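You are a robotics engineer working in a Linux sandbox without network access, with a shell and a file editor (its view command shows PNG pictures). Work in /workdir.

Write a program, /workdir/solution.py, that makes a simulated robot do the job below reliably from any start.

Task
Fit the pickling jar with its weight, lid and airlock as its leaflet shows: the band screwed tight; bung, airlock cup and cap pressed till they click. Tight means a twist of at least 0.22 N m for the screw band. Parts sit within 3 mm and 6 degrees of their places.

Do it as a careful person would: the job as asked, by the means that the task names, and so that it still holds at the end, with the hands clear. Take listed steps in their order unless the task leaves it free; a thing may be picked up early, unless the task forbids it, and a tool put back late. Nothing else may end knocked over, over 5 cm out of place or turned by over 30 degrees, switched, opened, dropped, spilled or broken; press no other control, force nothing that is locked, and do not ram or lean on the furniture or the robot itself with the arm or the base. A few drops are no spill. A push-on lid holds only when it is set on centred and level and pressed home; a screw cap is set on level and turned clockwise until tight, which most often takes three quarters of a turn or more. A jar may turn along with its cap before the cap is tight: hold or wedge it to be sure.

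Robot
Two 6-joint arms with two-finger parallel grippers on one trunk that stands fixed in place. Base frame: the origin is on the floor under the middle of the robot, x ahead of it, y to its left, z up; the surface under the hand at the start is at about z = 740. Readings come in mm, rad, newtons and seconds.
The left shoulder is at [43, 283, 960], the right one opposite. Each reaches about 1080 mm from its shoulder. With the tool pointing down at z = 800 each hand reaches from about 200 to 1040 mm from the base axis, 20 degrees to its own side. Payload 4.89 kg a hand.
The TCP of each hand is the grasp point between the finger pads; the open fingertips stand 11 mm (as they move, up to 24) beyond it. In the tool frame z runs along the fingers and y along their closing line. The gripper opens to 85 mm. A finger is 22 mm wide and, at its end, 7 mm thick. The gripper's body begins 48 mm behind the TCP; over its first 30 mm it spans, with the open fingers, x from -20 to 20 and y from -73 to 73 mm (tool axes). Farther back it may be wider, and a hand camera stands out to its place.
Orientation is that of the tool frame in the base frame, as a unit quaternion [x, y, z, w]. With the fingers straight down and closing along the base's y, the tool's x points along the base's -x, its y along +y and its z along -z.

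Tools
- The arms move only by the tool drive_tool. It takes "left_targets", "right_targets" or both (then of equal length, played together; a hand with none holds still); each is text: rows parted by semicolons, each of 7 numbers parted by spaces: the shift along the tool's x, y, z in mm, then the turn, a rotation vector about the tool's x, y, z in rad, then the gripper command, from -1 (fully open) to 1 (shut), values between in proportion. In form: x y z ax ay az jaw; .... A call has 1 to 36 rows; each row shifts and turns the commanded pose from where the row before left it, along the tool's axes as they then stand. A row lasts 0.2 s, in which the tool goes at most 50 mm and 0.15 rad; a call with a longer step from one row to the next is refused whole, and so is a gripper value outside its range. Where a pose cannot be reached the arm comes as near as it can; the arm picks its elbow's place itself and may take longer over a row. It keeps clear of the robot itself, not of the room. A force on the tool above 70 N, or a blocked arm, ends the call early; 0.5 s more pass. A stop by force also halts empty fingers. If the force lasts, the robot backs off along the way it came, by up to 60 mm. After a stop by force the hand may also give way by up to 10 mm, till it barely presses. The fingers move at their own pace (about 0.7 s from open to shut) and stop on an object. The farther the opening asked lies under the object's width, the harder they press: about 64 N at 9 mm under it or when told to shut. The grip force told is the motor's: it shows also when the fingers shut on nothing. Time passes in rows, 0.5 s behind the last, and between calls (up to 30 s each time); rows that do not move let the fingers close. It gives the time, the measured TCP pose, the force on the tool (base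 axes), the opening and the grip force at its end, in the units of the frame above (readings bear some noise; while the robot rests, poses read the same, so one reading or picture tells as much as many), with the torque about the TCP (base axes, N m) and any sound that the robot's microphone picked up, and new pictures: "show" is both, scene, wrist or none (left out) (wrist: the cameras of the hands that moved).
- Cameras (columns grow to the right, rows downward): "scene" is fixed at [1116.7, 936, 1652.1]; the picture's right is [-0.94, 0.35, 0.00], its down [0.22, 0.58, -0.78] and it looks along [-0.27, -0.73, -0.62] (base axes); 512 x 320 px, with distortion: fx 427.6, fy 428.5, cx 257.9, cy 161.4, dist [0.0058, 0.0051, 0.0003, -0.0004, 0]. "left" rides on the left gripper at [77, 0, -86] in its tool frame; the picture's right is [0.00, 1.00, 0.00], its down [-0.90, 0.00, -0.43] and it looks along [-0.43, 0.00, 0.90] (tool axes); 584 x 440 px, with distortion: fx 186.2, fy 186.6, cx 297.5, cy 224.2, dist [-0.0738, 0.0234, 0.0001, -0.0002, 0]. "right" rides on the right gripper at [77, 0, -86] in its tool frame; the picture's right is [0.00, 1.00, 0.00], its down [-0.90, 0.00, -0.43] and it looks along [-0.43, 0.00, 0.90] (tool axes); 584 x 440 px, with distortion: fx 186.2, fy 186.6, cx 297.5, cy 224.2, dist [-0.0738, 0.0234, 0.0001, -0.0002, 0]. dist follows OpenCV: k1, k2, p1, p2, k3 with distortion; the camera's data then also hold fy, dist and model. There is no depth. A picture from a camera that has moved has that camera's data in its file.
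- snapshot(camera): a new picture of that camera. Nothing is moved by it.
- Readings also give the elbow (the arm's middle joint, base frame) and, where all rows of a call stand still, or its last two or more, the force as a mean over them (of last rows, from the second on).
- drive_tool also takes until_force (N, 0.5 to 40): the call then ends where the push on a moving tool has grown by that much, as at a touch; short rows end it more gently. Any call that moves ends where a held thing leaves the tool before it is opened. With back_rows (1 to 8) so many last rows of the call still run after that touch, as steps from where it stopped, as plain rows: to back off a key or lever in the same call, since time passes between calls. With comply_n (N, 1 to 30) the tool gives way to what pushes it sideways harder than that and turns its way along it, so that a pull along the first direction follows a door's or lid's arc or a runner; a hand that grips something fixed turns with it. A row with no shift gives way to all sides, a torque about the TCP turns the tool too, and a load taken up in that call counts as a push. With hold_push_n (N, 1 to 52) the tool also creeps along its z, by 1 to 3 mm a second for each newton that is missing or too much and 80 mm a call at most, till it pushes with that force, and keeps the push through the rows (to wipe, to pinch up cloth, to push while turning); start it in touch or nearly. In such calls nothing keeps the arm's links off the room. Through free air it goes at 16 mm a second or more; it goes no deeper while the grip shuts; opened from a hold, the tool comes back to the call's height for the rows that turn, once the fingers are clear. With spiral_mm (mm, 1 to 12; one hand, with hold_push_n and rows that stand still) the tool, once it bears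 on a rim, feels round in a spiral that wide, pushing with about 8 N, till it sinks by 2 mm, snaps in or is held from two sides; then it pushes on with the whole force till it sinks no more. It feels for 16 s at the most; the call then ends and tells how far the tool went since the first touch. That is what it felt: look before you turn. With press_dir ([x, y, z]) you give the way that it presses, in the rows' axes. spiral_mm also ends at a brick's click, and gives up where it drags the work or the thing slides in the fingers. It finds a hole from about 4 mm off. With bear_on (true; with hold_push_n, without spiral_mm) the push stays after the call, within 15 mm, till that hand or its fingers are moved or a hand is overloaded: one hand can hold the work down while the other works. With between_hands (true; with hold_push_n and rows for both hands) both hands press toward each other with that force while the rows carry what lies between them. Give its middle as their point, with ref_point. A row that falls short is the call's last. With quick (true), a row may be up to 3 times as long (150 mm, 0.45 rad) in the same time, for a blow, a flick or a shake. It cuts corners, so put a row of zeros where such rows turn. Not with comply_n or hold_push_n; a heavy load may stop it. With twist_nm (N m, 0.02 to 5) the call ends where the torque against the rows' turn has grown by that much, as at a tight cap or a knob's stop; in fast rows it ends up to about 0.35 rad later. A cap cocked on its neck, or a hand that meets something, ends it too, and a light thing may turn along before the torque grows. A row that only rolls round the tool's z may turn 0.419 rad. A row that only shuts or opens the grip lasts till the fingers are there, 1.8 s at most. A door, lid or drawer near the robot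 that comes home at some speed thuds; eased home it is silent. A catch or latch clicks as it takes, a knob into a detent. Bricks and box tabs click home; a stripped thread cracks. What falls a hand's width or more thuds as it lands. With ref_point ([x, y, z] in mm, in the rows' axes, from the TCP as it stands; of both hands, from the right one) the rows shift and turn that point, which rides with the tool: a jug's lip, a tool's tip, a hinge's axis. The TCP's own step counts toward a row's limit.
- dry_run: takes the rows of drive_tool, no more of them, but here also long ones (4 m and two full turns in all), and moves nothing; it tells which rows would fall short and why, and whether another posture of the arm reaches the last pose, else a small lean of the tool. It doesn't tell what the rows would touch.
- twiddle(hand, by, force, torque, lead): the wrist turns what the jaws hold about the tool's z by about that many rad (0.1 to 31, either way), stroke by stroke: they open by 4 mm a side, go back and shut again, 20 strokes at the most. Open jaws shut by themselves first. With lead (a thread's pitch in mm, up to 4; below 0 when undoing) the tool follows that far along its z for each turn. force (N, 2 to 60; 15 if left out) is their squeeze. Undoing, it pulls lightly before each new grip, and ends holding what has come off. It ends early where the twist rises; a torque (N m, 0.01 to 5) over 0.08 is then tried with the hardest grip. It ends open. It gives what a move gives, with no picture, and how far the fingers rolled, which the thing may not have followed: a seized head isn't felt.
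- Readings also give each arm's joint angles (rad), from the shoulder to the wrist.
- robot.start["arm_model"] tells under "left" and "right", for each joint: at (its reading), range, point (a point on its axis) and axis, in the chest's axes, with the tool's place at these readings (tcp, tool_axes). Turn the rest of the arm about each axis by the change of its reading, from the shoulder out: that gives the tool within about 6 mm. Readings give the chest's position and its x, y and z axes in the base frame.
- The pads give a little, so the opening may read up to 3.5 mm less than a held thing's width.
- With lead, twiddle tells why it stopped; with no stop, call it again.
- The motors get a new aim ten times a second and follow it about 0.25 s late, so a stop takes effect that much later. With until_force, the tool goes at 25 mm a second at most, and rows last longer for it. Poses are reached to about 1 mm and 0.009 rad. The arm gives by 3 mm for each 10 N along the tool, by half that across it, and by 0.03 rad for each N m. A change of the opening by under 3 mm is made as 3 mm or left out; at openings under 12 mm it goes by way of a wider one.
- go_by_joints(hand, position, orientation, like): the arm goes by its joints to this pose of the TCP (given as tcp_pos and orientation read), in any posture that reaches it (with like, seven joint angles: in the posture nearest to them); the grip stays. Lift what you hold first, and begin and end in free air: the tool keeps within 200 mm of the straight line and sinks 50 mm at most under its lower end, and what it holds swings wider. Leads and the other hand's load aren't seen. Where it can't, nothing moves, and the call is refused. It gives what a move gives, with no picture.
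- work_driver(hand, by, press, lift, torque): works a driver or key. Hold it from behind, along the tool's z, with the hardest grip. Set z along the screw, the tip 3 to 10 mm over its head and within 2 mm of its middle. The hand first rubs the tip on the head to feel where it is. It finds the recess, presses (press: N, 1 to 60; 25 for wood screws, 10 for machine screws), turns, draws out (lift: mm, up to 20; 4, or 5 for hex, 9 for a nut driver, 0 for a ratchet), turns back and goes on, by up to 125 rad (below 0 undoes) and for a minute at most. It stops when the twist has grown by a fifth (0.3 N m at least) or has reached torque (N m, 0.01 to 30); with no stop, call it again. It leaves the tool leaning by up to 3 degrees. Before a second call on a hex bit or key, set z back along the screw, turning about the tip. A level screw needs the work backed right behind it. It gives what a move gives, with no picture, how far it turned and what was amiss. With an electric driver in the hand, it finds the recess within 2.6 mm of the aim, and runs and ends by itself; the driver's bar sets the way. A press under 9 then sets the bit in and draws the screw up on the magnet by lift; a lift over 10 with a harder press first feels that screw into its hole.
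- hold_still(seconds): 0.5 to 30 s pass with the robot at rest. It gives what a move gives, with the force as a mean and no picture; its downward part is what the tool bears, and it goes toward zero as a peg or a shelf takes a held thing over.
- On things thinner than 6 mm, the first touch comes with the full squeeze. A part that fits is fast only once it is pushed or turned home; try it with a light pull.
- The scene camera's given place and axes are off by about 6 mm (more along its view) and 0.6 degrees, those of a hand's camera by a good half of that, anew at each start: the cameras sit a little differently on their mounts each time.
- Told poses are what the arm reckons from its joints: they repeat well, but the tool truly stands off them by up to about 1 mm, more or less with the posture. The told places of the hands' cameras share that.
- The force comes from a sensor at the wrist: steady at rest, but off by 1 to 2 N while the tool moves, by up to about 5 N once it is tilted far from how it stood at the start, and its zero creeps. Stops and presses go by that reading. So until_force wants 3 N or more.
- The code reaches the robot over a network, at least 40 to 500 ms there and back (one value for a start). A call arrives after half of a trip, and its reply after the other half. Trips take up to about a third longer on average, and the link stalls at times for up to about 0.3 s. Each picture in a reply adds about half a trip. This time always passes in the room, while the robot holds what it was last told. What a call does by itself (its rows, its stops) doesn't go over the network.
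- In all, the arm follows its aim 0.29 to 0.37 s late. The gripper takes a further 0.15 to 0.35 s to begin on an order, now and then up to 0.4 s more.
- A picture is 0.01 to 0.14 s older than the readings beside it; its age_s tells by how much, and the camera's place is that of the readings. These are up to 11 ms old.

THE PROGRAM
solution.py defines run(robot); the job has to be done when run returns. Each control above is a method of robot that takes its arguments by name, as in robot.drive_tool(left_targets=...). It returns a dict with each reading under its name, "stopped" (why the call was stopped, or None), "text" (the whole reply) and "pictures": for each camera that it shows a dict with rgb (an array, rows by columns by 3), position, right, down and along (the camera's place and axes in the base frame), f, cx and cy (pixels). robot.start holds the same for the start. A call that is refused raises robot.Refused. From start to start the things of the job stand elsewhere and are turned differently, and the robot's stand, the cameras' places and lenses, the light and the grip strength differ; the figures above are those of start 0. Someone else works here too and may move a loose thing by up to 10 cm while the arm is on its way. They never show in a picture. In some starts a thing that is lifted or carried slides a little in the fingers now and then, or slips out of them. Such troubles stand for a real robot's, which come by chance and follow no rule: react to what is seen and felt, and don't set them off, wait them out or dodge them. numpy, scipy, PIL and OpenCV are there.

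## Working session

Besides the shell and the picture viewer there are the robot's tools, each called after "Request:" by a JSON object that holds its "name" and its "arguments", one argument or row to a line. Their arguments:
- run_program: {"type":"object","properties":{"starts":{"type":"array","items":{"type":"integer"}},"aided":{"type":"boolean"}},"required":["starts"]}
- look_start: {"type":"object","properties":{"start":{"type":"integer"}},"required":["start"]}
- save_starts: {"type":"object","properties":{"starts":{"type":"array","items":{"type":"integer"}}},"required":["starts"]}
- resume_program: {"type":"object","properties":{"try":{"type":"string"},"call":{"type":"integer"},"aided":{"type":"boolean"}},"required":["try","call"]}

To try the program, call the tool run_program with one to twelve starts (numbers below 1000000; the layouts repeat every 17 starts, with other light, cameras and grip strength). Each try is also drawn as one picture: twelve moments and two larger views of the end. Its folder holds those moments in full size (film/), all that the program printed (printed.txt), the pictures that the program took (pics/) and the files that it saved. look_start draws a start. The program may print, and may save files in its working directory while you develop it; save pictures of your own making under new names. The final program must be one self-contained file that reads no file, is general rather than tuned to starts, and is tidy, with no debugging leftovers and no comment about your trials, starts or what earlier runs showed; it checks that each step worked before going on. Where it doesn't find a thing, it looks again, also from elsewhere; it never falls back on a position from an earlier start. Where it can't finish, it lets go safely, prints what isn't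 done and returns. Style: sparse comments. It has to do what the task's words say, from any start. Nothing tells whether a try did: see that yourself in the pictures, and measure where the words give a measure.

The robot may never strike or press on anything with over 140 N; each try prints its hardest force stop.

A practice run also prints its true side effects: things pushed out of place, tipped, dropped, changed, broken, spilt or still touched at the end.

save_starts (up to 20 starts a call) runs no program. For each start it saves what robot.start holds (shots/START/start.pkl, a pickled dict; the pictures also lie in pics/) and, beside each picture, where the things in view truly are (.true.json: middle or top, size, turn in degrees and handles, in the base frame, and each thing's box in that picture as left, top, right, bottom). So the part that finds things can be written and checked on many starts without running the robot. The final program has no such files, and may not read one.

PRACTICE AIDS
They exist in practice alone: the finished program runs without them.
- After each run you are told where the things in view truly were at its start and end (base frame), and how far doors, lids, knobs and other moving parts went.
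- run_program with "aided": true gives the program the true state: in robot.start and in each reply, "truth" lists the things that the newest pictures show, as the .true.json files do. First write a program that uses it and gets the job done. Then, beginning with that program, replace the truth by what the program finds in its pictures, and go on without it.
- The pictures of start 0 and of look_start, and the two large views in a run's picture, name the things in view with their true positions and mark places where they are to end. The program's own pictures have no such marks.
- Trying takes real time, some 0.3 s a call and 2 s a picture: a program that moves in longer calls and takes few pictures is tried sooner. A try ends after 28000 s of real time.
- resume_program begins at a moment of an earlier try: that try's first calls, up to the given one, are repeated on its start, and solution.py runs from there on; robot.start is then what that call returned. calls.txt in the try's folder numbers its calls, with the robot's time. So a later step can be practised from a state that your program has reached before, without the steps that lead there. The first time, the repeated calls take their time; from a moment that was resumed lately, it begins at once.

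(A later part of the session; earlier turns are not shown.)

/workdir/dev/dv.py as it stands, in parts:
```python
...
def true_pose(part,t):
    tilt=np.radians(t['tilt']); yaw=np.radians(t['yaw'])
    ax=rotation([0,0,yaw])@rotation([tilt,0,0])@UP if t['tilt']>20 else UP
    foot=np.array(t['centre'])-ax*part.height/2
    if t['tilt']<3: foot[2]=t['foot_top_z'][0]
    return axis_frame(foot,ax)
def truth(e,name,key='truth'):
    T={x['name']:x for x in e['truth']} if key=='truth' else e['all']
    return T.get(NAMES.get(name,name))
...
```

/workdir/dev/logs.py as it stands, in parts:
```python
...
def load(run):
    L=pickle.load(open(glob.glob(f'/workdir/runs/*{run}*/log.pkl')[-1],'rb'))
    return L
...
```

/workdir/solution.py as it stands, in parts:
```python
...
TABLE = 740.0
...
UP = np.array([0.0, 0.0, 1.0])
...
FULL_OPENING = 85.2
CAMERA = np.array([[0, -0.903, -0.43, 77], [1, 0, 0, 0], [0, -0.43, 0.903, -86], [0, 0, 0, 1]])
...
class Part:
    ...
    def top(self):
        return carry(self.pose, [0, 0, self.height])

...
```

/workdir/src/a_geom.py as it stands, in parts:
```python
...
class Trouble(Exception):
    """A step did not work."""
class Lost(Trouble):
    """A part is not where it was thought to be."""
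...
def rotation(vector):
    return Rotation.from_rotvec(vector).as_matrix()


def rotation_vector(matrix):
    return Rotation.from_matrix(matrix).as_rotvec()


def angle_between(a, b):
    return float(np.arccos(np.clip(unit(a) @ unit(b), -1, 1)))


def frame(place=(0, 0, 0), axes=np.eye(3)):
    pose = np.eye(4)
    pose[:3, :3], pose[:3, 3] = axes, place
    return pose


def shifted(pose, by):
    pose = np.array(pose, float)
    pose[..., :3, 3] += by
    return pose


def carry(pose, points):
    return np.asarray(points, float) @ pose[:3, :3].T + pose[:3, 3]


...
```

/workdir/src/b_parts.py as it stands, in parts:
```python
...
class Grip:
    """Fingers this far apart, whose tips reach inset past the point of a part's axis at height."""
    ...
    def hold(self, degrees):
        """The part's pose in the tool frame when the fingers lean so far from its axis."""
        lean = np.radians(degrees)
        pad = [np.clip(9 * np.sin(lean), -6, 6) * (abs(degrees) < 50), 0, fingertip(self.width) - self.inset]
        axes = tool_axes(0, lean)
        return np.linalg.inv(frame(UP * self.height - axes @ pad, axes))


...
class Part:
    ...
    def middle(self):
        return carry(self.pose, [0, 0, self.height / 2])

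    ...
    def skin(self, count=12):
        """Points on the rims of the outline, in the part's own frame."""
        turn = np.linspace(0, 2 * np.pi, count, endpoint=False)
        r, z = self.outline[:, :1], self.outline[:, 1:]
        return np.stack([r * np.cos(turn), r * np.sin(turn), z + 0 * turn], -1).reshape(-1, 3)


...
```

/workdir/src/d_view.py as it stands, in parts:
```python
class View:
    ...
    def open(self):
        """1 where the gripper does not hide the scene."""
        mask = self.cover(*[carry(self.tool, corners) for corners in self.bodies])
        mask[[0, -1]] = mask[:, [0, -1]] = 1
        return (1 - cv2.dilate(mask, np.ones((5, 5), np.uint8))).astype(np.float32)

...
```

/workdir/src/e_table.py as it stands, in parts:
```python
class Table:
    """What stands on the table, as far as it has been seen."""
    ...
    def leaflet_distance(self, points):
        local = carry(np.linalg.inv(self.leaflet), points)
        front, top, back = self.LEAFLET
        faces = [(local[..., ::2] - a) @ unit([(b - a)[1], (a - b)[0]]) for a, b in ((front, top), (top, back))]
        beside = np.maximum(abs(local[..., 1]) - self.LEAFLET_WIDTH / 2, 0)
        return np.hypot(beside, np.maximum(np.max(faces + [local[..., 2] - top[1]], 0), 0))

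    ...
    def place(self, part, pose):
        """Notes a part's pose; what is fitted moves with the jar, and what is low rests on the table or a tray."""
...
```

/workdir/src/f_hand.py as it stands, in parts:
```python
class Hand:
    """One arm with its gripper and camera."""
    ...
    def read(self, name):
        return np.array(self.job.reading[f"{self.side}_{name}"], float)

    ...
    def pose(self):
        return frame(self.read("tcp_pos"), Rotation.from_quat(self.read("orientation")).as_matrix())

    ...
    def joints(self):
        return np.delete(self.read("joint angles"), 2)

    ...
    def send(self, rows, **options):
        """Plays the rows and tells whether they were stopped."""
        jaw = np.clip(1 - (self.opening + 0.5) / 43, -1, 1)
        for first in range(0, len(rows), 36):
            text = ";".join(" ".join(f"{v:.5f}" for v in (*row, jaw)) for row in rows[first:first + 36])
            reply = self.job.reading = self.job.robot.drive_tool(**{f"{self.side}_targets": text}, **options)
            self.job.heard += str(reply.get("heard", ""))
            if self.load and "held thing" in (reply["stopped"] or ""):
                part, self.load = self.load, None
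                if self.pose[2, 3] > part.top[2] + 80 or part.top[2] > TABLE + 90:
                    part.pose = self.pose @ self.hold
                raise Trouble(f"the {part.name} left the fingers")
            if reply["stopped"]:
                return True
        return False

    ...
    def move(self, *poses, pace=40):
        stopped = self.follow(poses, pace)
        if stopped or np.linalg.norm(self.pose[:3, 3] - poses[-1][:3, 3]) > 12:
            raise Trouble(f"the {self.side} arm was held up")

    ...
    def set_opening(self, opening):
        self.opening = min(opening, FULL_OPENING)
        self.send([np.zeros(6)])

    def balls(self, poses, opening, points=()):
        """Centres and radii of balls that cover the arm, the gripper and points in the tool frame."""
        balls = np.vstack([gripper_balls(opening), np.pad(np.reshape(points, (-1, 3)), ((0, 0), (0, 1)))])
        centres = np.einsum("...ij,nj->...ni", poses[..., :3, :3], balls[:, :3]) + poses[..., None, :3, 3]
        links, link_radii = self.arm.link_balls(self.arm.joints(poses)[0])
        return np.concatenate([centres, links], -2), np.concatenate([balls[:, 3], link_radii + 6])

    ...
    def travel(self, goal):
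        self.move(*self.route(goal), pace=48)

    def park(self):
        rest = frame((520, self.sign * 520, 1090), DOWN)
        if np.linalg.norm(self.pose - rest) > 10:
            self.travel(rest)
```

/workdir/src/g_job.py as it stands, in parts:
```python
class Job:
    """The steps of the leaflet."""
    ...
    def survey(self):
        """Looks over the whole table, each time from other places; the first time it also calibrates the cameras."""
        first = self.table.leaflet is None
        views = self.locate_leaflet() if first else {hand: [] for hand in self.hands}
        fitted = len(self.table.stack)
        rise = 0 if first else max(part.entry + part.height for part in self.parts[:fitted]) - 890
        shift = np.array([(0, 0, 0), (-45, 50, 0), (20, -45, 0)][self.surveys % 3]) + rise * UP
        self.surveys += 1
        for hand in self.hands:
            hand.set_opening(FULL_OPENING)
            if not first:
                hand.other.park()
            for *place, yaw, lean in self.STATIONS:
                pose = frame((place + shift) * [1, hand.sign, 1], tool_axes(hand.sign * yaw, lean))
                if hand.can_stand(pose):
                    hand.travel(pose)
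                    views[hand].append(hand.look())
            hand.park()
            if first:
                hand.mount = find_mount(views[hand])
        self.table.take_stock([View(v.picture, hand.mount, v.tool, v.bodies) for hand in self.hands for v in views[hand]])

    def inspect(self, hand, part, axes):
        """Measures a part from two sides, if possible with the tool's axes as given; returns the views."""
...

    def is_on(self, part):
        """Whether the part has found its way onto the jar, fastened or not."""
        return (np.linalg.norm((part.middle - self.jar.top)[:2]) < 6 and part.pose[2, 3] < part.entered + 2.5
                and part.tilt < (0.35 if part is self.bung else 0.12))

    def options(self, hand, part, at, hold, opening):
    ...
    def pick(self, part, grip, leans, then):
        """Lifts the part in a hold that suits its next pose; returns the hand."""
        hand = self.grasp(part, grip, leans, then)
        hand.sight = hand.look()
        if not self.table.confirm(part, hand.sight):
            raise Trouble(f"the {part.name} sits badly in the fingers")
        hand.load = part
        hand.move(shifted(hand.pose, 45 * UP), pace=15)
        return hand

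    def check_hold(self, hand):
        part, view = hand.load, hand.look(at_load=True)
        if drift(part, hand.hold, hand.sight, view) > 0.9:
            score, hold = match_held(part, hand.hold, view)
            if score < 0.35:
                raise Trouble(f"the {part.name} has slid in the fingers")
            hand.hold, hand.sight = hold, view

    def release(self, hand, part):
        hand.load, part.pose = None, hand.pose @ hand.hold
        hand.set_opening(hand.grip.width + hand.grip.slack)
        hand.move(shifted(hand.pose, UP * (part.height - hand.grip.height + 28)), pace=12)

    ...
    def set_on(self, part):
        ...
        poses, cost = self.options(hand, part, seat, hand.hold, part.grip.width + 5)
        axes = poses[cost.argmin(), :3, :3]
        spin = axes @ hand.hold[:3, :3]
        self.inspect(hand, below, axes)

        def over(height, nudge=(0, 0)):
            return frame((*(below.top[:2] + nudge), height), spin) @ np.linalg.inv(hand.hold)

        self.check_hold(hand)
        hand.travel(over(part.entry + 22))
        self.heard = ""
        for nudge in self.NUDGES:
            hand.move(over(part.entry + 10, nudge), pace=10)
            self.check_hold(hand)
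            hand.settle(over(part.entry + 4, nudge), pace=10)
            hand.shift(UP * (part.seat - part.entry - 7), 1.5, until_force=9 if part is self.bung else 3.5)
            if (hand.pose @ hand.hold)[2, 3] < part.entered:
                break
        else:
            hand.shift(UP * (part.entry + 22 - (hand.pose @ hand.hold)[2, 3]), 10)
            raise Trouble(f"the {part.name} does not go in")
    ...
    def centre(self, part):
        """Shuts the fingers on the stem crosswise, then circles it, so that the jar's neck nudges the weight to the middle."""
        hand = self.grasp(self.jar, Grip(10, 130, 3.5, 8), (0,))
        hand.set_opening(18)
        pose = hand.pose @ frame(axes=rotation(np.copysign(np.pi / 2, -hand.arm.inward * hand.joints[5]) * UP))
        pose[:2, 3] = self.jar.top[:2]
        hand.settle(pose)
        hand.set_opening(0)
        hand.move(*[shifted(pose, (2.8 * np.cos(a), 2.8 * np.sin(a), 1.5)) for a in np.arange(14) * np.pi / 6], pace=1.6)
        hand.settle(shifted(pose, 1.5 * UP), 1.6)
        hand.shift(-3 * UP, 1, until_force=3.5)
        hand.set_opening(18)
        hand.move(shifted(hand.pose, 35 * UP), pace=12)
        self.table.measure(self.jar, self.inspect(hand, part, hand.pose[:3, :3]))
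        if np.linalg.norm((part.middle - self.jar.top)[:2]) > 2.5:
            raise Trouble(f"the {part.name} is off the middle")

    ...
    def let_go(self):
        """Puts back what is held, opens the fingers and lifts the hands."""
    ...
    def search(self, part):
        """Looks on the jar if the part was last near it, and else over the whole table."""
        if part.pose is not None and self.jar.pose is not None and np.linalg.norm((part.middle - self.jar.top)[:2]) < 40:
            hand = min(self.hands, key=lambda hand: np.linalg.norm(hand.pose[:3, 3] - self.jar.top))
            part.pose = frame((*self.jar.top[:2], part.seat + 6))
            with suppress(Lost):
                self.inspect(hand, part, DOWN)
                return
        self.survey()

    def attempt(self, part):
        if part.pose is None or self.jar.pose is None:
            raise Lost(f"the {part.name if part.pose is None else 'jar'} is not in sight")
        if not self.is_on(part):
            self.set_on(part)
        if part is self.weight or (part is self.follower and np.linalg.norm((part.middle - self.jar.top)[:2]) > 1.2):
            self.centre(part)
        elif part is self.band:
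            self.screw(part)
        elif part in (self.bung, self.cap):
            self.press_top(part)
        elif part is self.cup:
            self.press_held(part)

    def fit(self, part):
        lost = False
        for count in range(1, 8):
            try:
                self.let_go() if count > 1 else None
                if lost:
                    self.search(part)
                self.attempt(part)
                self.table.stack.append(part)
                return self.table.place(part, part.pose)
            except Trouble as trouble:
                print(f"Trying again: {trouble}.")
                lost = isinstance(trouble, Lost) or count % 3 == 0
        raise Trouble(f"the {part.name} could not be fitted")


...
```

```bash
cd /workdir; python3 - <<'E'
def sub(f,a,b,cnt=1):
    s=open(f).read(); assert a in s,(f,a); open(f,'w').write(s.replace(a,b,cnt))
sub('src/f_hand.py','''                if self.pose[2, 3] > part.top[2] + 80 or part.top[2] > TABLE + 90:
                    part.pose = self.pose @ self.hold
                raise Trouble(f"the {part.name} left the fingers")''','''                part.pose = self.pose @ self.hold
                raise Lost(f"the {part.name} left the fingers")''')
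G='src/g_job.py'
sub(G,'''        fitted = len(self.table.stack)
        rise = 0 if first else max(part.entry + part.height for part in self.parts[:fitted]) - 890
        shift = np.array([(0, 0, 0), (-45, 50, 0), (20, -45, 0)][self.surveys % 3]) + rise * UP
''','''        top = max(part.seat + part.height for part in self.parts[:len(self.table.stack)])
        shift = np.array([(0, 0, 0), (-45, 50, 0), (20, -45, 0)][self.surveys % 3]) + max(top - 920, 0) * UP
''')
sub(G,'''            hand.set_opening(FULL_OPENING)
            if not first:
                hand.other.park()
''','''            hand.other.park()
            hand.set_opening(FULL_OPENING)
''')
sub(G,'''            hand.park()
            if first:''','''            if first:''')
sub(G,'''        hand.sight = hand.look()
''','''        part.pose, hand.sight = hand.pose @ hand.hold, hand.look()
''')
sub(G,'''        self.check_hold(hand)
        hand.travel(over(part.entry + 22))
        self.heard = ""
        for nudge in self.NUDGES:
            hand.move(over(part.entry + 10, nudge), pace=10)''','''        hand.travel(over(part.entry + 22))
        for nudge in self.NUDGES:
            hand.move(over(part.entry + 12, nudge), pace=10)''')
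sub(G,"Grip(10, 130, 3.5, 8), (0,))\n        hand.set_opening(18)","Grip(10, 130, 3.5, 7), (0,))\n        hand.set_opening(17)")
sub(G,"        hand.set_opening(18)","        hand.set_opening(17)")
sub(G,'''        """Looks on the jar if the part was last near it, and else over the whole table."""
        if part.pose is not None and self.jar.pose is not None and np.linalg.norm((part.middle - self.jar.top)[:2]) < 40:
''','''        """Looks on the jar if the part may have ended there, and else over the whole table."""
        if self.jar.pose is not None and (part.pose is None or self.offset(part) < 40):
''')
sub(G,'''                return
        self.survey()''','''                return
        part.pose = None
        self.survey()''')
sub(G,'''    def is_on(self, part):
        """Whether the part has found its way onto the jar, fastened or not."""
        return (np.linalg.norm((part.middle - self.jar.top)[:2]) < 6 and part.pose[2, 3] < part.entered + 2.5
                and part.tilt < (0.35 if part is self.bung else 0.12))
''','''    def offset(self, part):
        """How far the part is from the jar's axis."""
        return np.linalg.norm((part.middle - self.jar.top)[:2])

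    def is_on(self, part):
        """Whether the part has found its way onto the jar, fastened or not."""
        level = part.tilt < (0.35 if part is self.bung else 0.12)
        return level and self.offset(part) < 6 and part.pose[2, 3] < part.entered + 2.5
''')
sub(G,"if np.linalg.norm((part.middle - self.jar.top)[:2]) > 2.5:","if self.offset(part) > 2.5:")
sub(G,"np.linalg.norm((part.middle - self.jar.top)[:2]) > 1.2","self.offset(part) > 1.2")
sub(G,'''        lost = False
        for count in range(1, 8):
            try:
                self.let_go() if count > 1 else None
''','''        self.heard, lost = "", False
        for count in range(1, 8):
            try:
                if count > 1:
                    self.let_go()
''')
E
cat > dev/aid2.py <<'E'
import pickle,sys,contextlib,time
NAMES={'jar':'pickling jar','follower':'pickle follower','weight':'stone weight','lid':'pickling lid','band':'screw band','bung':'rubber bung','cup':'airlock cup','bell':'airlock bell','cap':'airlock cap'}
class Capped(BaseException): pass
class Spy:
    CALLS,SECS=1150,1500
    def __init__(s,robot):
        s.r=robot; s.start=robot.start; s.Refused=robot.Refused; s.n=0; s.truth={}; s.log=[]; s.job=None; s.t=0; s.up(robot.start)
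        s.keep(robot.start['pictures']['scene'],None,'scene',robot.start)
    def up(s,r):
        for t in r.get('truth') or []: s.truth[t['name']]=t
    def chain(s):
        f=sys._getframe(2); c=[]; part=None
        while f and f.f_code.co_name not in('run','real_run'):
            n=f.f_code.co_name
            if n not in('send','follow','attempt','fit','look','w'): c.append(n)
            if part is None and hasattr(f.f_locals.get('part'),'name') and n!='send': part=f.f_locals['part'].name
            f=f.f_back
        return c,part
    def count(s):
        s.n+=1
        if s.n>s.CALLS or s.t>s.SECS: raise Capped()
    def drive_tool(s,**k):
        s.count(); r=s.r.drive_tool(**k); s.t=r['time_s']; side='left' if 'left_targets' in k else 'right'; c,p=s.chain(); A=np.array
        print('  c%d %.1f %s %s'%(s.n,s.t,side[0],'<'.join(c[:3])),A(r[side+'_tcp_pos']),'F',A(r[side+'_wrist_force']),'T%.2f'%r[side+'_torque'][2],'w%.1f/%.0f'%(r[side+'_grip_width'],r[side+'_grip_force']),'q%.2f'%r[side+'_joint angles'][6],(r['stopped'] or '')[:40],r.get('heard') or '')
        return r
    def keep(s,p,side,tag,r):
        e=dict(tag=tag,side=side,pic={k:v for k,v in p.items() if k!='rgb'},png=cv2.imencode('.png',p['rgb'])[1],truth=r.get('truth'),all=dict(s.truth),t=s.t,call=s.n)
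        if side:
            h=s.job.hands[side=='right']; e.update(pose=h.pose,width=float(h.read('grip_width')),load=h.load and h.load.name,hold=None if h.hold is None else h.hold.copy(),mount=h.mount,poses={q.name:q.pose for q in s.job.table.parts+s.job.table.sockets})
        s.log.append(e)
    def snapshot(s,camera):
        s.count(); r=s.r.snapshot(camera=camera); s.up(r); c,p=s.chain()
        tag={'locate_leaflet':'high','grasp':'approach','pick':'held','check_hold':'over'}.get(c[0],c[0])+(' '+p if p and c[0]!='survey' else '')
        s.keep(r['pictures'][camera],camera,tag,r); t=s.truth.get(NAMES.get(p))
        print('P%d c%d %.1f %s %s'%(len(s.log)-1,s.n,s.t,camera[0],tag),(t['centre'],t['tilt'],t['foot_top_z']) if t and c[0]!='survey' else '',r.get('heard') or '')
        return r
def err(spy,part,pose):
    t=spy.truth.get(NAMES.get(part.name)); m=carry(pose,UP*part.height/2); tilt=np.degrees(angle_between(pose[:3,2],UP))
    return '%s tilt %.0f'%(m.round(1),tilt)+(' ERR %s %.0f'%((m-t['centre']).round(1),tilt-t['tilt']) if t else '')
real_run=run
def run(robot):
    np.set_printoptions(suppress=True,precision=1,linewidth=200)
    spy=Spy(robot); G=globals(); keep={}
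    def wrap(o,n,after):
        f=keep[o if o is not G else None,n]=G[n] if o is G else getattr(o,n)
        def w(*a,**k):
            r=f(*a,**k); after(r,*a); return r
        G.__setitem__(n,w) if o is G else setattr(o,n,w)
    caller=lambda: sys._getframe(3).f_code.co_name
    wrap(Job,'__init__',lambda r,job,_: setattr(spy,'job',job))
    for n in('match_level','match_resting'): wrap(G,n,lambda r,part,*a: caller()!='find' and print('   M',caller(),part.name,'%.2f'%r[0],err(spy,part,r[1])))
    wrap(G,'drift',lambda r,part,hold,a,b: print('   drift %.2f'%r,err(spy,part,b.tool@hold)))
    wrap(G,'match_held',lambda r,part,hold,v: print('   SLID %.2f'%r[0],(r[1]-hold)[:3,3],err(spy,part,v.tool@r[1])))
    wrap(G,'find_mount',lambda r,v: print('   mount',r[:3,3],rotation_vector(r[:3,:3])*1000))
    wrap(Table,'take_stock',lambda r,t,v: [print('   stock',p.name,None if p.pose is None else err(spy,p,p.pose)) for p in t.parts])
    wrap(Job,'fit',lambda r,job,part: print('FITTED',part.name,spy.t))
    end='END'
    with open('log.txt','w') as f, contextlib.redirect_stdout(f):
        try: real_run(spy)
        except Capped: end='CAPPED'
        except Exception:
            import traceback; end=traceback.format_exc()
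        print(end)
    for (o,n),f in keep.items(): G.__setitem__(n,f) if o is None else setattr(o,n,f)
    pickle.dump(spy.log,open('log.pkl','wb'))
    print(' | '.join(l.strip()[14:] if l.startswith('Try') else l.strip() for l in open('log.txt') if l.startswith(('Trying','Stopped','The jar')))[:500],end[-300:],spy.n)
E
cat > dev/fake.py <<'E'
"""Kinematic stand-in for the robot: checks the planner on all layouts."""
import sys,pickle,glob,json,numpy as np,time,io,contextlib
sys.path.insert(0,'/workdir/dev'); exec(open('/workdir/dev/dv.py').read())
class Fake:
    class Refused(Exception): pass
    def __init__(s,n):
        s.start=pickle.load(open(f'/workdir/shots/{n}/start.pkl','rb')); T={}
        for f in glob.glob(f'/workdir/shots/{n}/pics/*.true.json'):
            d=json.load(open(f)); d=d if isinstance(d,list) else d.get('things',d)
            for t in d: T[t['name']]=t
        s.T=T; s.r=dict(s.start); s.rows=s.calls=0; s.tight=99
    def drive_tool(s,left_targets=None,right_targets=None,**k):
        side='left' if left_targets else 'right'; h=s.job.hands[side=='right']; P=h.pose; s.calls+=1
        for row in (left_targets or right_targets).split(';'):
            v=np.array(row.split(),float); assert np.linalg.norm(v[:3])<=50 and np.linalg.norm(v[3:6])<=(.419 if not v[3:5].any() else .1501),v
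            P=P@frame(v[:3],rotation(v[3:6])); s.rows+=1
            if abs(v[5])>.05 and not v[3:5].any() and 870<P[2,3]<900:
                c,rad=h.balls(P,h.opening); s.tight=min(s.tight,(s.job.table.leaflet_distance(c)-rad).min())
        r=dict(s.r); r[side+'_tcp_pos']=P[:3,3]; r[side+'_orientation']=Rotation.from_matrix(P[:3,:3]).as_quat()
        r[side+'_joint angles']=np.insert(h.arm.joints(P)[0],2,0); r[side+'_grip_width']=h.opening+9.5; r[side+'_grip_force']=0; r['stopped']=None; r['heard']='snap'; r['time_s']=s.rows*.2
        if k.get('until_force')==3.5 and h.opening==0 and not h.load: r['stopped']='touch'
        s.r=r; return r
def look(h,at_load=False):
    tag=sys._getframe(1).f_code.co_name
    if tag in('pick','check_hold'):
        P=h.pose; print('  ',tag,sys._getframe(1).f_locals['part'].name,h.side,'roll %.0f'%np.degrees(np.arcsin(P[2,1])),'lean %.0f'%np.degrees(np.arcsin(-P[2,0])),'heading %.0f'%np.degrees(np.arctan2(-P[1,0],-P[0,0])),h.joints.round(2))
    if tag=='inspect':
        part=sys._getframe(1).f_locals['part']; print('   view',part.name,round(np.linalg.norm(carry(h.pose,CAMERA[:3,3])-part.top)))
    return type('V',(),dict(picture=None,tool=None,bodies=None))
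Hand.look=look
def leaflet(tb,views):
    t=F.T['pickling leaflet']; tb.leaflet=frame((*t['centre'][:2],TABLE),rotation([0,0,np.radians(t['yaw']-90)]))
def stock(tb,views):
    print('   stations',len(views))
    for p in tb.parts:
        if NAMES[p.name] in F.T: p.pose=true_pose(p,F.T[NAMES[p.name]])
        else: print('TROUBLE unseen',p.name); p.pose=frame((800,0,740))
        if p.name in POSE: p.pose=shifted(frame(axes=rotation(UP*rng.uniform(0,6.3)))@min(p.rests,key=lambda q:abs(np.degrees(np.arccos(q[2,2]))-POSE[p.name])),[*p.middle[:2],carry(p.pose,p.skin())[:,2].min()])
    tb.relief=np.zeros(tb.GRID.shape[:2])
    for n in('jar lid tray','airlock tray'):
        t=F.T.get(n)
        if t: tb.relief+=abs(abs((tb.GRID-[*t['centre'][:2],0])@rotation(UP*np.radians(t['yaw']))).max(-1)-97)<4
Table.find_leaflet=leaflet; Table.take_stock=stock; Table.measure=Table.confirm=lambda *a:True; Table.find_sockets=lambda *a:None
View=lambda *a:None; find_mount=lambda v:np.eye(4); drift=lambda *a:0
Job.tighten=lambda s,h:1; Job.check_fast=lambda s,h,p,f:s.inspect(h,p,h.pose[:3,:3]); Hand.bear=lambda *a:None
POSE=eval(os.environ.get('POSE','{}')); rng=np.random.default_rng(0)
for n in map(int,sys.argv[2:]):
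    F=Fake(n); j=F.job=Job(F); t=time.time(); out=io.StringIO()
    with contextlib.redirect_stdout(out):
        j.survey()
        for p in j.parts:
            try: j.attempt(p)
            except Trouble as e:
                print('TROUBLE',e)
                for h in j.hands: h.load=None; h.shift(60*UP)
                p.pose=frame((*j.jar.top[:2],p.seat))
            j.table.stack.append(p); j.table.place(p,p.pose)
        for h in j.hands: h.park()
    L=out.getvalue().splitlines(); far=[l.split()[1]+l.split()[2] for l in L if ' view' in l and int(l.split()[2])>200]
    print(n,'rows',F.rows,'calls',F.calls,'cpu %.0f'%(time.time()-t),'leaflet %.0f'%F.tight,L[0].split()[1],'picks',sum('pick' in l for l in L),' '.join(far),[l[8:] for l in L if 'TROUBLE' in l])
    for l in L:
        if 'heading' in l and (sys.argv[1]=='v' or sys.argv[1]=='l' and not ('lean 0 ' in l or 'lean -0 ' in l)): print(l)
E
export OMP_NUM_THREADS=1 OPENBLAS_NUM_THREADS=1; (python3 dev/fake.py q 0 1 2 3 4 5 6 7 8 > /tmp/f0.txt 2>&1 & python3 dev/fake.py q 9 10 11 12 13 14 15 16 > /tmp/f1.txt 2>&1; wait); cat /tmp/f0.txt /tmp/f1.txt
```

```text
Traceback (most recent call last):
  File "/workdir/dev/fake.py", line 52, in <module>
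    try: j.attempt(p)
         ~~~~~~~~~^^^
  File "<string>", line 1259, in attempt
  File "<string>", line 1132, in set_on
  File "<string>", line 1068, in check_hold
  File "/workdir/dev/fake.py", line 26, in look
    P=h.pose; print('  ',tag,sys._getframe(1).f_locals['part'].name,h.side,'roll %.0f'%np.degrees(np.arcsin(P[2,1])),'lean %.0f'%np.degrees(np.arcsin(-P[2,0])),'heading %.0f'%np.degrees(np.arctan2(-P[1,0],-P[0,0])),h.joints.round(2))
                             ~~~~~~~~~~~~~~~~~~~~~~~~~^^^^^^^^
KeyError: "local variable ''part'' is not defined"
Traceback (most recent call last):
  File "/workdir/dev/fake.py", line 52, in <module>
    try: j.attempt(p)
         ~~~~~~~~~^^^
  File "<string>", line 1259, in attempt
  File "<string>", line 1132, in set_on
  File "<string>", line 1068, in check_hold
  File "/workdir/dev/fake.py", line 26, in look
    P=h.pose; print('  ',tag,sys._getframe(1).f_locals['part'].name,h.side,'roll %.0f'%np.degrees(np.arcsin(P[2,1])),'lean %.0f'%np.degrees(np.arcsin(-P[2,0])),'heading %.0f'%np.degrees(np.arctan2(-P[1,0],-P[0,0])),h.joints.round(2))
                             ~~~~~~~~~~~~~~~~~~~~~~~~~^^^^^^^^
KeyError: "local variable ''part'' is not defined"
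```

```bash
cd /workdir && ls -la . src dev && wc -l src/*.py && cat src/a_geom.py src/b_parts.py
```

```text
.:
total 88
drwxr-xr-x  9 agent agent  4096 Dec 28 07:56 .
drwxr-xr-x 22 root  root   4096 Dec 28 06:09 ..
drwxr-xr-x  2 agent agent  4096 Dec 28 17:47 dev
drwxr-xr-x  2 agent agent  4096 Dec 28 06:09 pics
drwxr-xr-x 27 agent agent  4096 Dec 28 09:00 runs
drwxr-xr-x 25 agent agent  4096 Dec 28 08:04 shots
-rw-r--r--  1 agent agent 49009 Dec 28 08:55 solution.py
drwxr-xr-x  2 agent agent  4096 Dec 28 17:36 src
drwxr-xr-x  3 agent agent  4096 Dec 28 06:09 start0
drwxr-xr-x  2 agent agent  4096 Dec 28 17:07 v

dev:
total 68
drwxr-xr-x 2 agent agent 4096 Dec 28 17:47 .
drwxr-xr-x 9 agent agent 4096 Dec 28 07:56 ..
-rw-r--r-- 1 agent agent 5120 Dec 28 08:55 aid1.py
-rw-r--r-- 1 agent agent 4532 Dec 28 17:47 aid2.py
-rw-r--r-- 1 agent agent 3539 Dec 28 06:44 base0.py
-rwxr-xr-x 1 agent agent  292 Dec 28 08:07 build.sh
-rw-r--r-- 1 agent agent  414 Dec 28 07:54 cam.py
-rw-r--r-- 1 agent agent 2725 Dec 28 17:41 dv.py
-rw-r--r-- 1 agent agent 4334 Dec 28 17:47 fake.py
-rw-r--r-- 1 agent agent  671 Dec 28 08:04 lay.py
-rw-r--r-- 1 agent agent 1583 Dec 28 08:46 logs.py
-rw-r--r-- 1 agent agent  720 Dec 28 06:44 mont.py
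-rw-r--r-- 1 agent agent  441 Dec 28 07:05 pl.py
-rw-r--r-- 1 agent agent  707 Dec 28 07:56 t_kin.py

src:
total 84
drwxr-xr-x 2 agent agent  4096 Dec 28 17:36 .
drwxr-xr-x 9 agent agent  4096 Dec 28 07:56 ..
-rw-r--r-- 1 agent agent  2379 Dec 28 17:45 a_geom.py
-rw-r--r-- 1 agent agent  5756 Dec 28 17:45 b_parts.py
-rw-r--r-- 1 agent agent  4700 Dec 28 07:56 c_kin.py
-rw-r--r-- 1 agent agent  7746 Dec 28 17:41 d_view.py
-rw-r--r-- 1 agent agent  7246 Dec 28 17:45 e_fit.py
-rw-r--r-- 1 agent agent 11192 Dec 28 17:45 e_table.py
-rw-r--r-- 1 agent agent  7657 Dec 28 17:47 f_hand.py
-rw-r--r-- 1 agent agent 18934 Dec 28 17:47 g_job.py
   90 src/a_geom.py
  114 src/b_parts.py
   85 src/c_kin.py
  134 src/d_view.py
  129 src/e_fit.py
  184 src/e_table.py
  163 src/f_hand.py
  388 src/g_job.py
 1287 total
"""Fits the pickling jar: follower, weight, lid, band, bung, airlock cup, bell and cap.

Lengths are in mm and angles in rad; places are in the base frame unless a name says otherwise.
"""
from contextlib import suppress
from dataclasses import dataclass
from functools import cache, cached_property
from itertools import combinations, pairwise

import cv2
import numpy as np
from scipy import ndimage, optimize
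from scipy.spatial import ConvexHull, cKDTree
from scipy.spatial.transform import Rotation

TABLE = 740.0
TRAY_FLOOR = TABLE + 6
UP = np.array([0.0, 0.0, 1.0])
DOWN = np.diag([-1.0, 1.0, -1.0])
FULL_OPENING = 85.2
CAMERA = np.array([[0, -0.903, -0.43, 77], [1, 0, 0, 0], [0, -0.43, 0.903, -86], [0, 0, 0, 1]])


class Trouble(Exception):
    """A step did not work."""


class Lost(Trouble):
    """A part is not where it was thought to be."""


class Cramped(Trouble):
    """No hand can get at a part."""


def unit(v):
    v = np.asarray(v, float)
    return v / np.maximum(np.linalg.norm(v, axis=-1, keepdims=True), 1e-9)


def rotation(vector):
    return Rotation.from_rotvec(vector).as_matrix()


def rotation_vector(matrix):
    return Rotation.from_matrix(matrix).as_rotvec()


def angle_between(a, b):
    return float(np.arccos(np.clip(unit(a) @ unit(b), -1, 1)))


def frame(place=(0, 0, 0), axes=np.eye(3)):
    pose = np.eye(4)
    pose[:3, :3], pose[:3, 3] = axes, place
    return pose


def shifted(pose, by):
    pose = np.array(pose, float)
    pose[..., :3, 3] += by
    return pose


def carry(pose, points):
    return np.asarray(points, float) @ pose[:3, :3].T + pose[:3, 3]


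def lattice(counts, steps):
    """Points at these steps round the origin, so many to each side."""
    return np.mgrid[tuple(slice(-n, n + 1) for n in counts)].reshape(len(counts), -1).T * steps


def axis_frame(foot, axis):
    """A frame at foot whose z is axis."""
    axis = unit(axis)
    x = unit(np.cross([0, 1, 0] if abs(axis[1]) < 0.9 else [1, 0, 0], axis))
    return frame(foot, np.column_stack([x, np.cross(axis, x), axis]))


def tool_axes(yaw, lean=0.0):
    """Fingers down; a positive lean lowers the camera's side."""
    return rotation([0, 0, yaw]) @ rotation([0, -lean, 0]) @ DOWN


def fingertip(opening):
    """How far the fingertips stand beyond the TCP."""
    return np.sqrt(57.3 ** 2 - (36.8 - (FULL_OPENING - opening) / 2) ** 2) - 32.9


@dataclass
class Grip:
    """Fingers this far apart, whose tips reach inset past the point of a part's axis at height."""

    width: float
    height: float
    inset: float
    slack: float = 11  # how much wider they open

    def hold(self, degrees):
        """The part's pose in the tool frame when the fingers lean so far from its axis."""
        lean = np.radians(degrees)
        pad = [np.clip(9 * np.sin(lean), -6, 6) * (abs(degrees) < 50), 0, fingertip(self.width) - self.inset]
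        axes = tool_axes(0, lean)
        return np.linalg.inv(frame(UP * self.height - axes @ pad, axes))


@dataclass(eq=False)
class Part:
    """A round thing, whose pose has its origin at the foot and its z along the axis."""

    name: str
    colour: tuple  # as in View.colours, the brightness relative to the wood's
    outline: list  # half a section, anticlockwise, as (radius, height)
    seat: float = TABLE  # height of the foot when fitted
    entry: float = TABLE  # height of the foot where it first meets the part below
    entered: float = TABLE  # a foot lower than this has found its way in
    grip: Grip = None
    clear: bool = False
    least: float = 0.42  # the agreement with close views at which it counts as seen
    pose: np.ndarray = None

    BORDER = 30

    def __post_init__(self):
        self.outline = np.array(self.outline, float)
        self.radius, self.height = self.outline.max(0)
        self.rims = [(r, z) for r, z in self.outline if r > 0]
        self.flanks = [(a, b) for a, b in pairwise(self.outline) if b[1] > a[1]]
        solid = np.zeros((int(4 * (self.height + 2 * self.BORDER)) + 1, int(4 * (self.radius + self.BORDER)) + 1), np.uint8)
        cv2.fillPoly(solid, [np.round(4 * (self.outline + [0, self.BORDER])).astype(np.int32)], 1)
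        self.field = (ndimage.distance_transform_edt(1 - solid) - ndimage.distance_transform_edt(solid)) / 4

    @cached_property
    def centre(self):
        """The height of the centre of mass."""
        heights, radii = np.nonzero(self.field < 0)
        return np.average(heights, weights=radii) / 4 - self.BORDER

    @cached_property
    def rests(self):
        """Poses in which it can rest with its centre over the origin; upright comes first."""
        corners = np.vstack([self.outline, self.outline * [-1, 1]]) - [0, self.centre]
        poses = [frame()]
        for (a, b), (out, up, depth) in zip(corners[(hull := ConvexHull(corners)).simplices], hull.equations):
            alike = up < -0.99 or (up > 0.99 and abs(self.centre - self.height / 2) < 0.5)
            if self.grip and out > -0.01 and not alike and a @ (b - a) < 0 < b @ (b - a):
                lying = frame(-depth * UP, rotation([0, np.arctan2(out, -up), 0])) @ frame(-self.centre * UP)
                poses += [frame(axes=rotation(turn * UP)) @ lying for turn in np.arange(24 if out > 0.01 else 1) * np.pi / 12]
        return poses

    @property
    def top(self):
        return carry(self.pose, [0, 0, self.height])

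    @property
    def middle(self):
        return carry(self.pose, [0, 0, self.height / 2])

    @property
    def tilt(self):
        return angle_between(self.pose[:3, 2], UP)

    def distance(self, points):
        """Signed distance to the surface from points in the part's own frame."""
        r, z = np.hypot(points[..., 0], points[..., 1]), points[..., 2]
        near_r, near_z = np.minimum(r, self.radius + self.BORDER), np.clip(z, -self.BORDER, self.height + self.BORDER)
        near = self.field[(4 * (near_z + self.BORDER)).astype(int), (4 * near_r).astype(int)]
        return near + np.hypot(r - near_r, z - near_z)

    def skin(self, count=12):
        """Points on the rims of the outline, in the part's own frame."""
        turn = np.linspace(0, 2 * np.pi, count, endpoint=False)
        r, z = self.outline[:, :1], self.outline[:, 1:]
        return np.stack([r * np.cos(turn), r * np.sin(turn), z + 0 * turn], -1).reshape(-1, 3)


def make_sockets():
    """The rings on the airlock's tray."""
    return [Part("wide socket", None, [(7.7, 0), (12.3, 0), (12.3, 11), (7.7, 11)]),
            Part("tall socket", None, [(4.3, 0), (9.3, 0), (9.3, 17), (4.3, 17)])]


def make_parts():
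    """The jar, then its parts in the leaflet's order."""
    return [
        Part("jar", (0.01, -0.45, 0.06),
             [(0, 0), (45, 0), (45, 88), (26.5, 112), (26.5, 135), (23.5, 135), (23.5, 112), (42, 88), (0, 88)], clear=True),
        Part("follower", (-0.42, -0.65, -0.1), [(0, 0), (22, 0), (22, 3), (5, 3), (5, 40.5), (0, 40.5)],
             832, 875, 837, Grip(10, 35.5, 5.5, 6)),
        Part("weight", (0.05, -0.02, -0.25), [(7.3, 0), (21, 0), (21, 26), (7.3, 26)], 836, 875, 866, Grip(42, 21.5, 4.5)),
        Part("lid", (0.02, -0.03, 0.2), [(7.8, 0), (22, 0), (22, 6), (26.5, 6), (26.5, 8.3), (13.3, 8.3), (13.3, 21), (7.8, 21)],
             869, 875, 872, Grip(26.6, 16.5, 4.5), least=0.57),
        Part("band", (0.17, -0.45, -0.45), [(27, 0), (29.2, 0), (29.2, 16), (19.8, 16), (19.8, 14), (27, 14)],
             864, 878, 872, Grip(58.5, 10.5, 5.5)),
        Part("bung", (0.72, -0.32, -0.7), [(4.2, 0), (7.5, 0), (8.5, 11), (12.3, 11), (12.2, 20.7), (4.2, 20.7)],
             880, 890, 889, Grip(24.6, 16.5, 4.5)),
        Part("cup", (0.04, -0.05, 0.14), [(0, 0), (3.7, 0), (3.7, 18.3), (17, 18.3), (17, 66.4), (15.5, 66.4), (15.5, 20), (0, 20)],
             883, 901, 893, Grip(34, 48, 8), clear=True),
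        Part("bell", (-0.48, 0.38, -0.3), [(10.5, 0), (12, 0), (12, 40.4), (0, 40.4), (0, 39), (10.5, 39)],
             904, 949, 925, Grip(24, 36.5, 4.5)),
        Part("cap", (0.17, -1.1, 0.1), [(17.5, 0), (20, 0), (20, 12.8), (0, 12.8), (0, 11), (17.5, 11)],
             941, 949, 945, Grip(40, 8.5, 4.5)),
    ]
```

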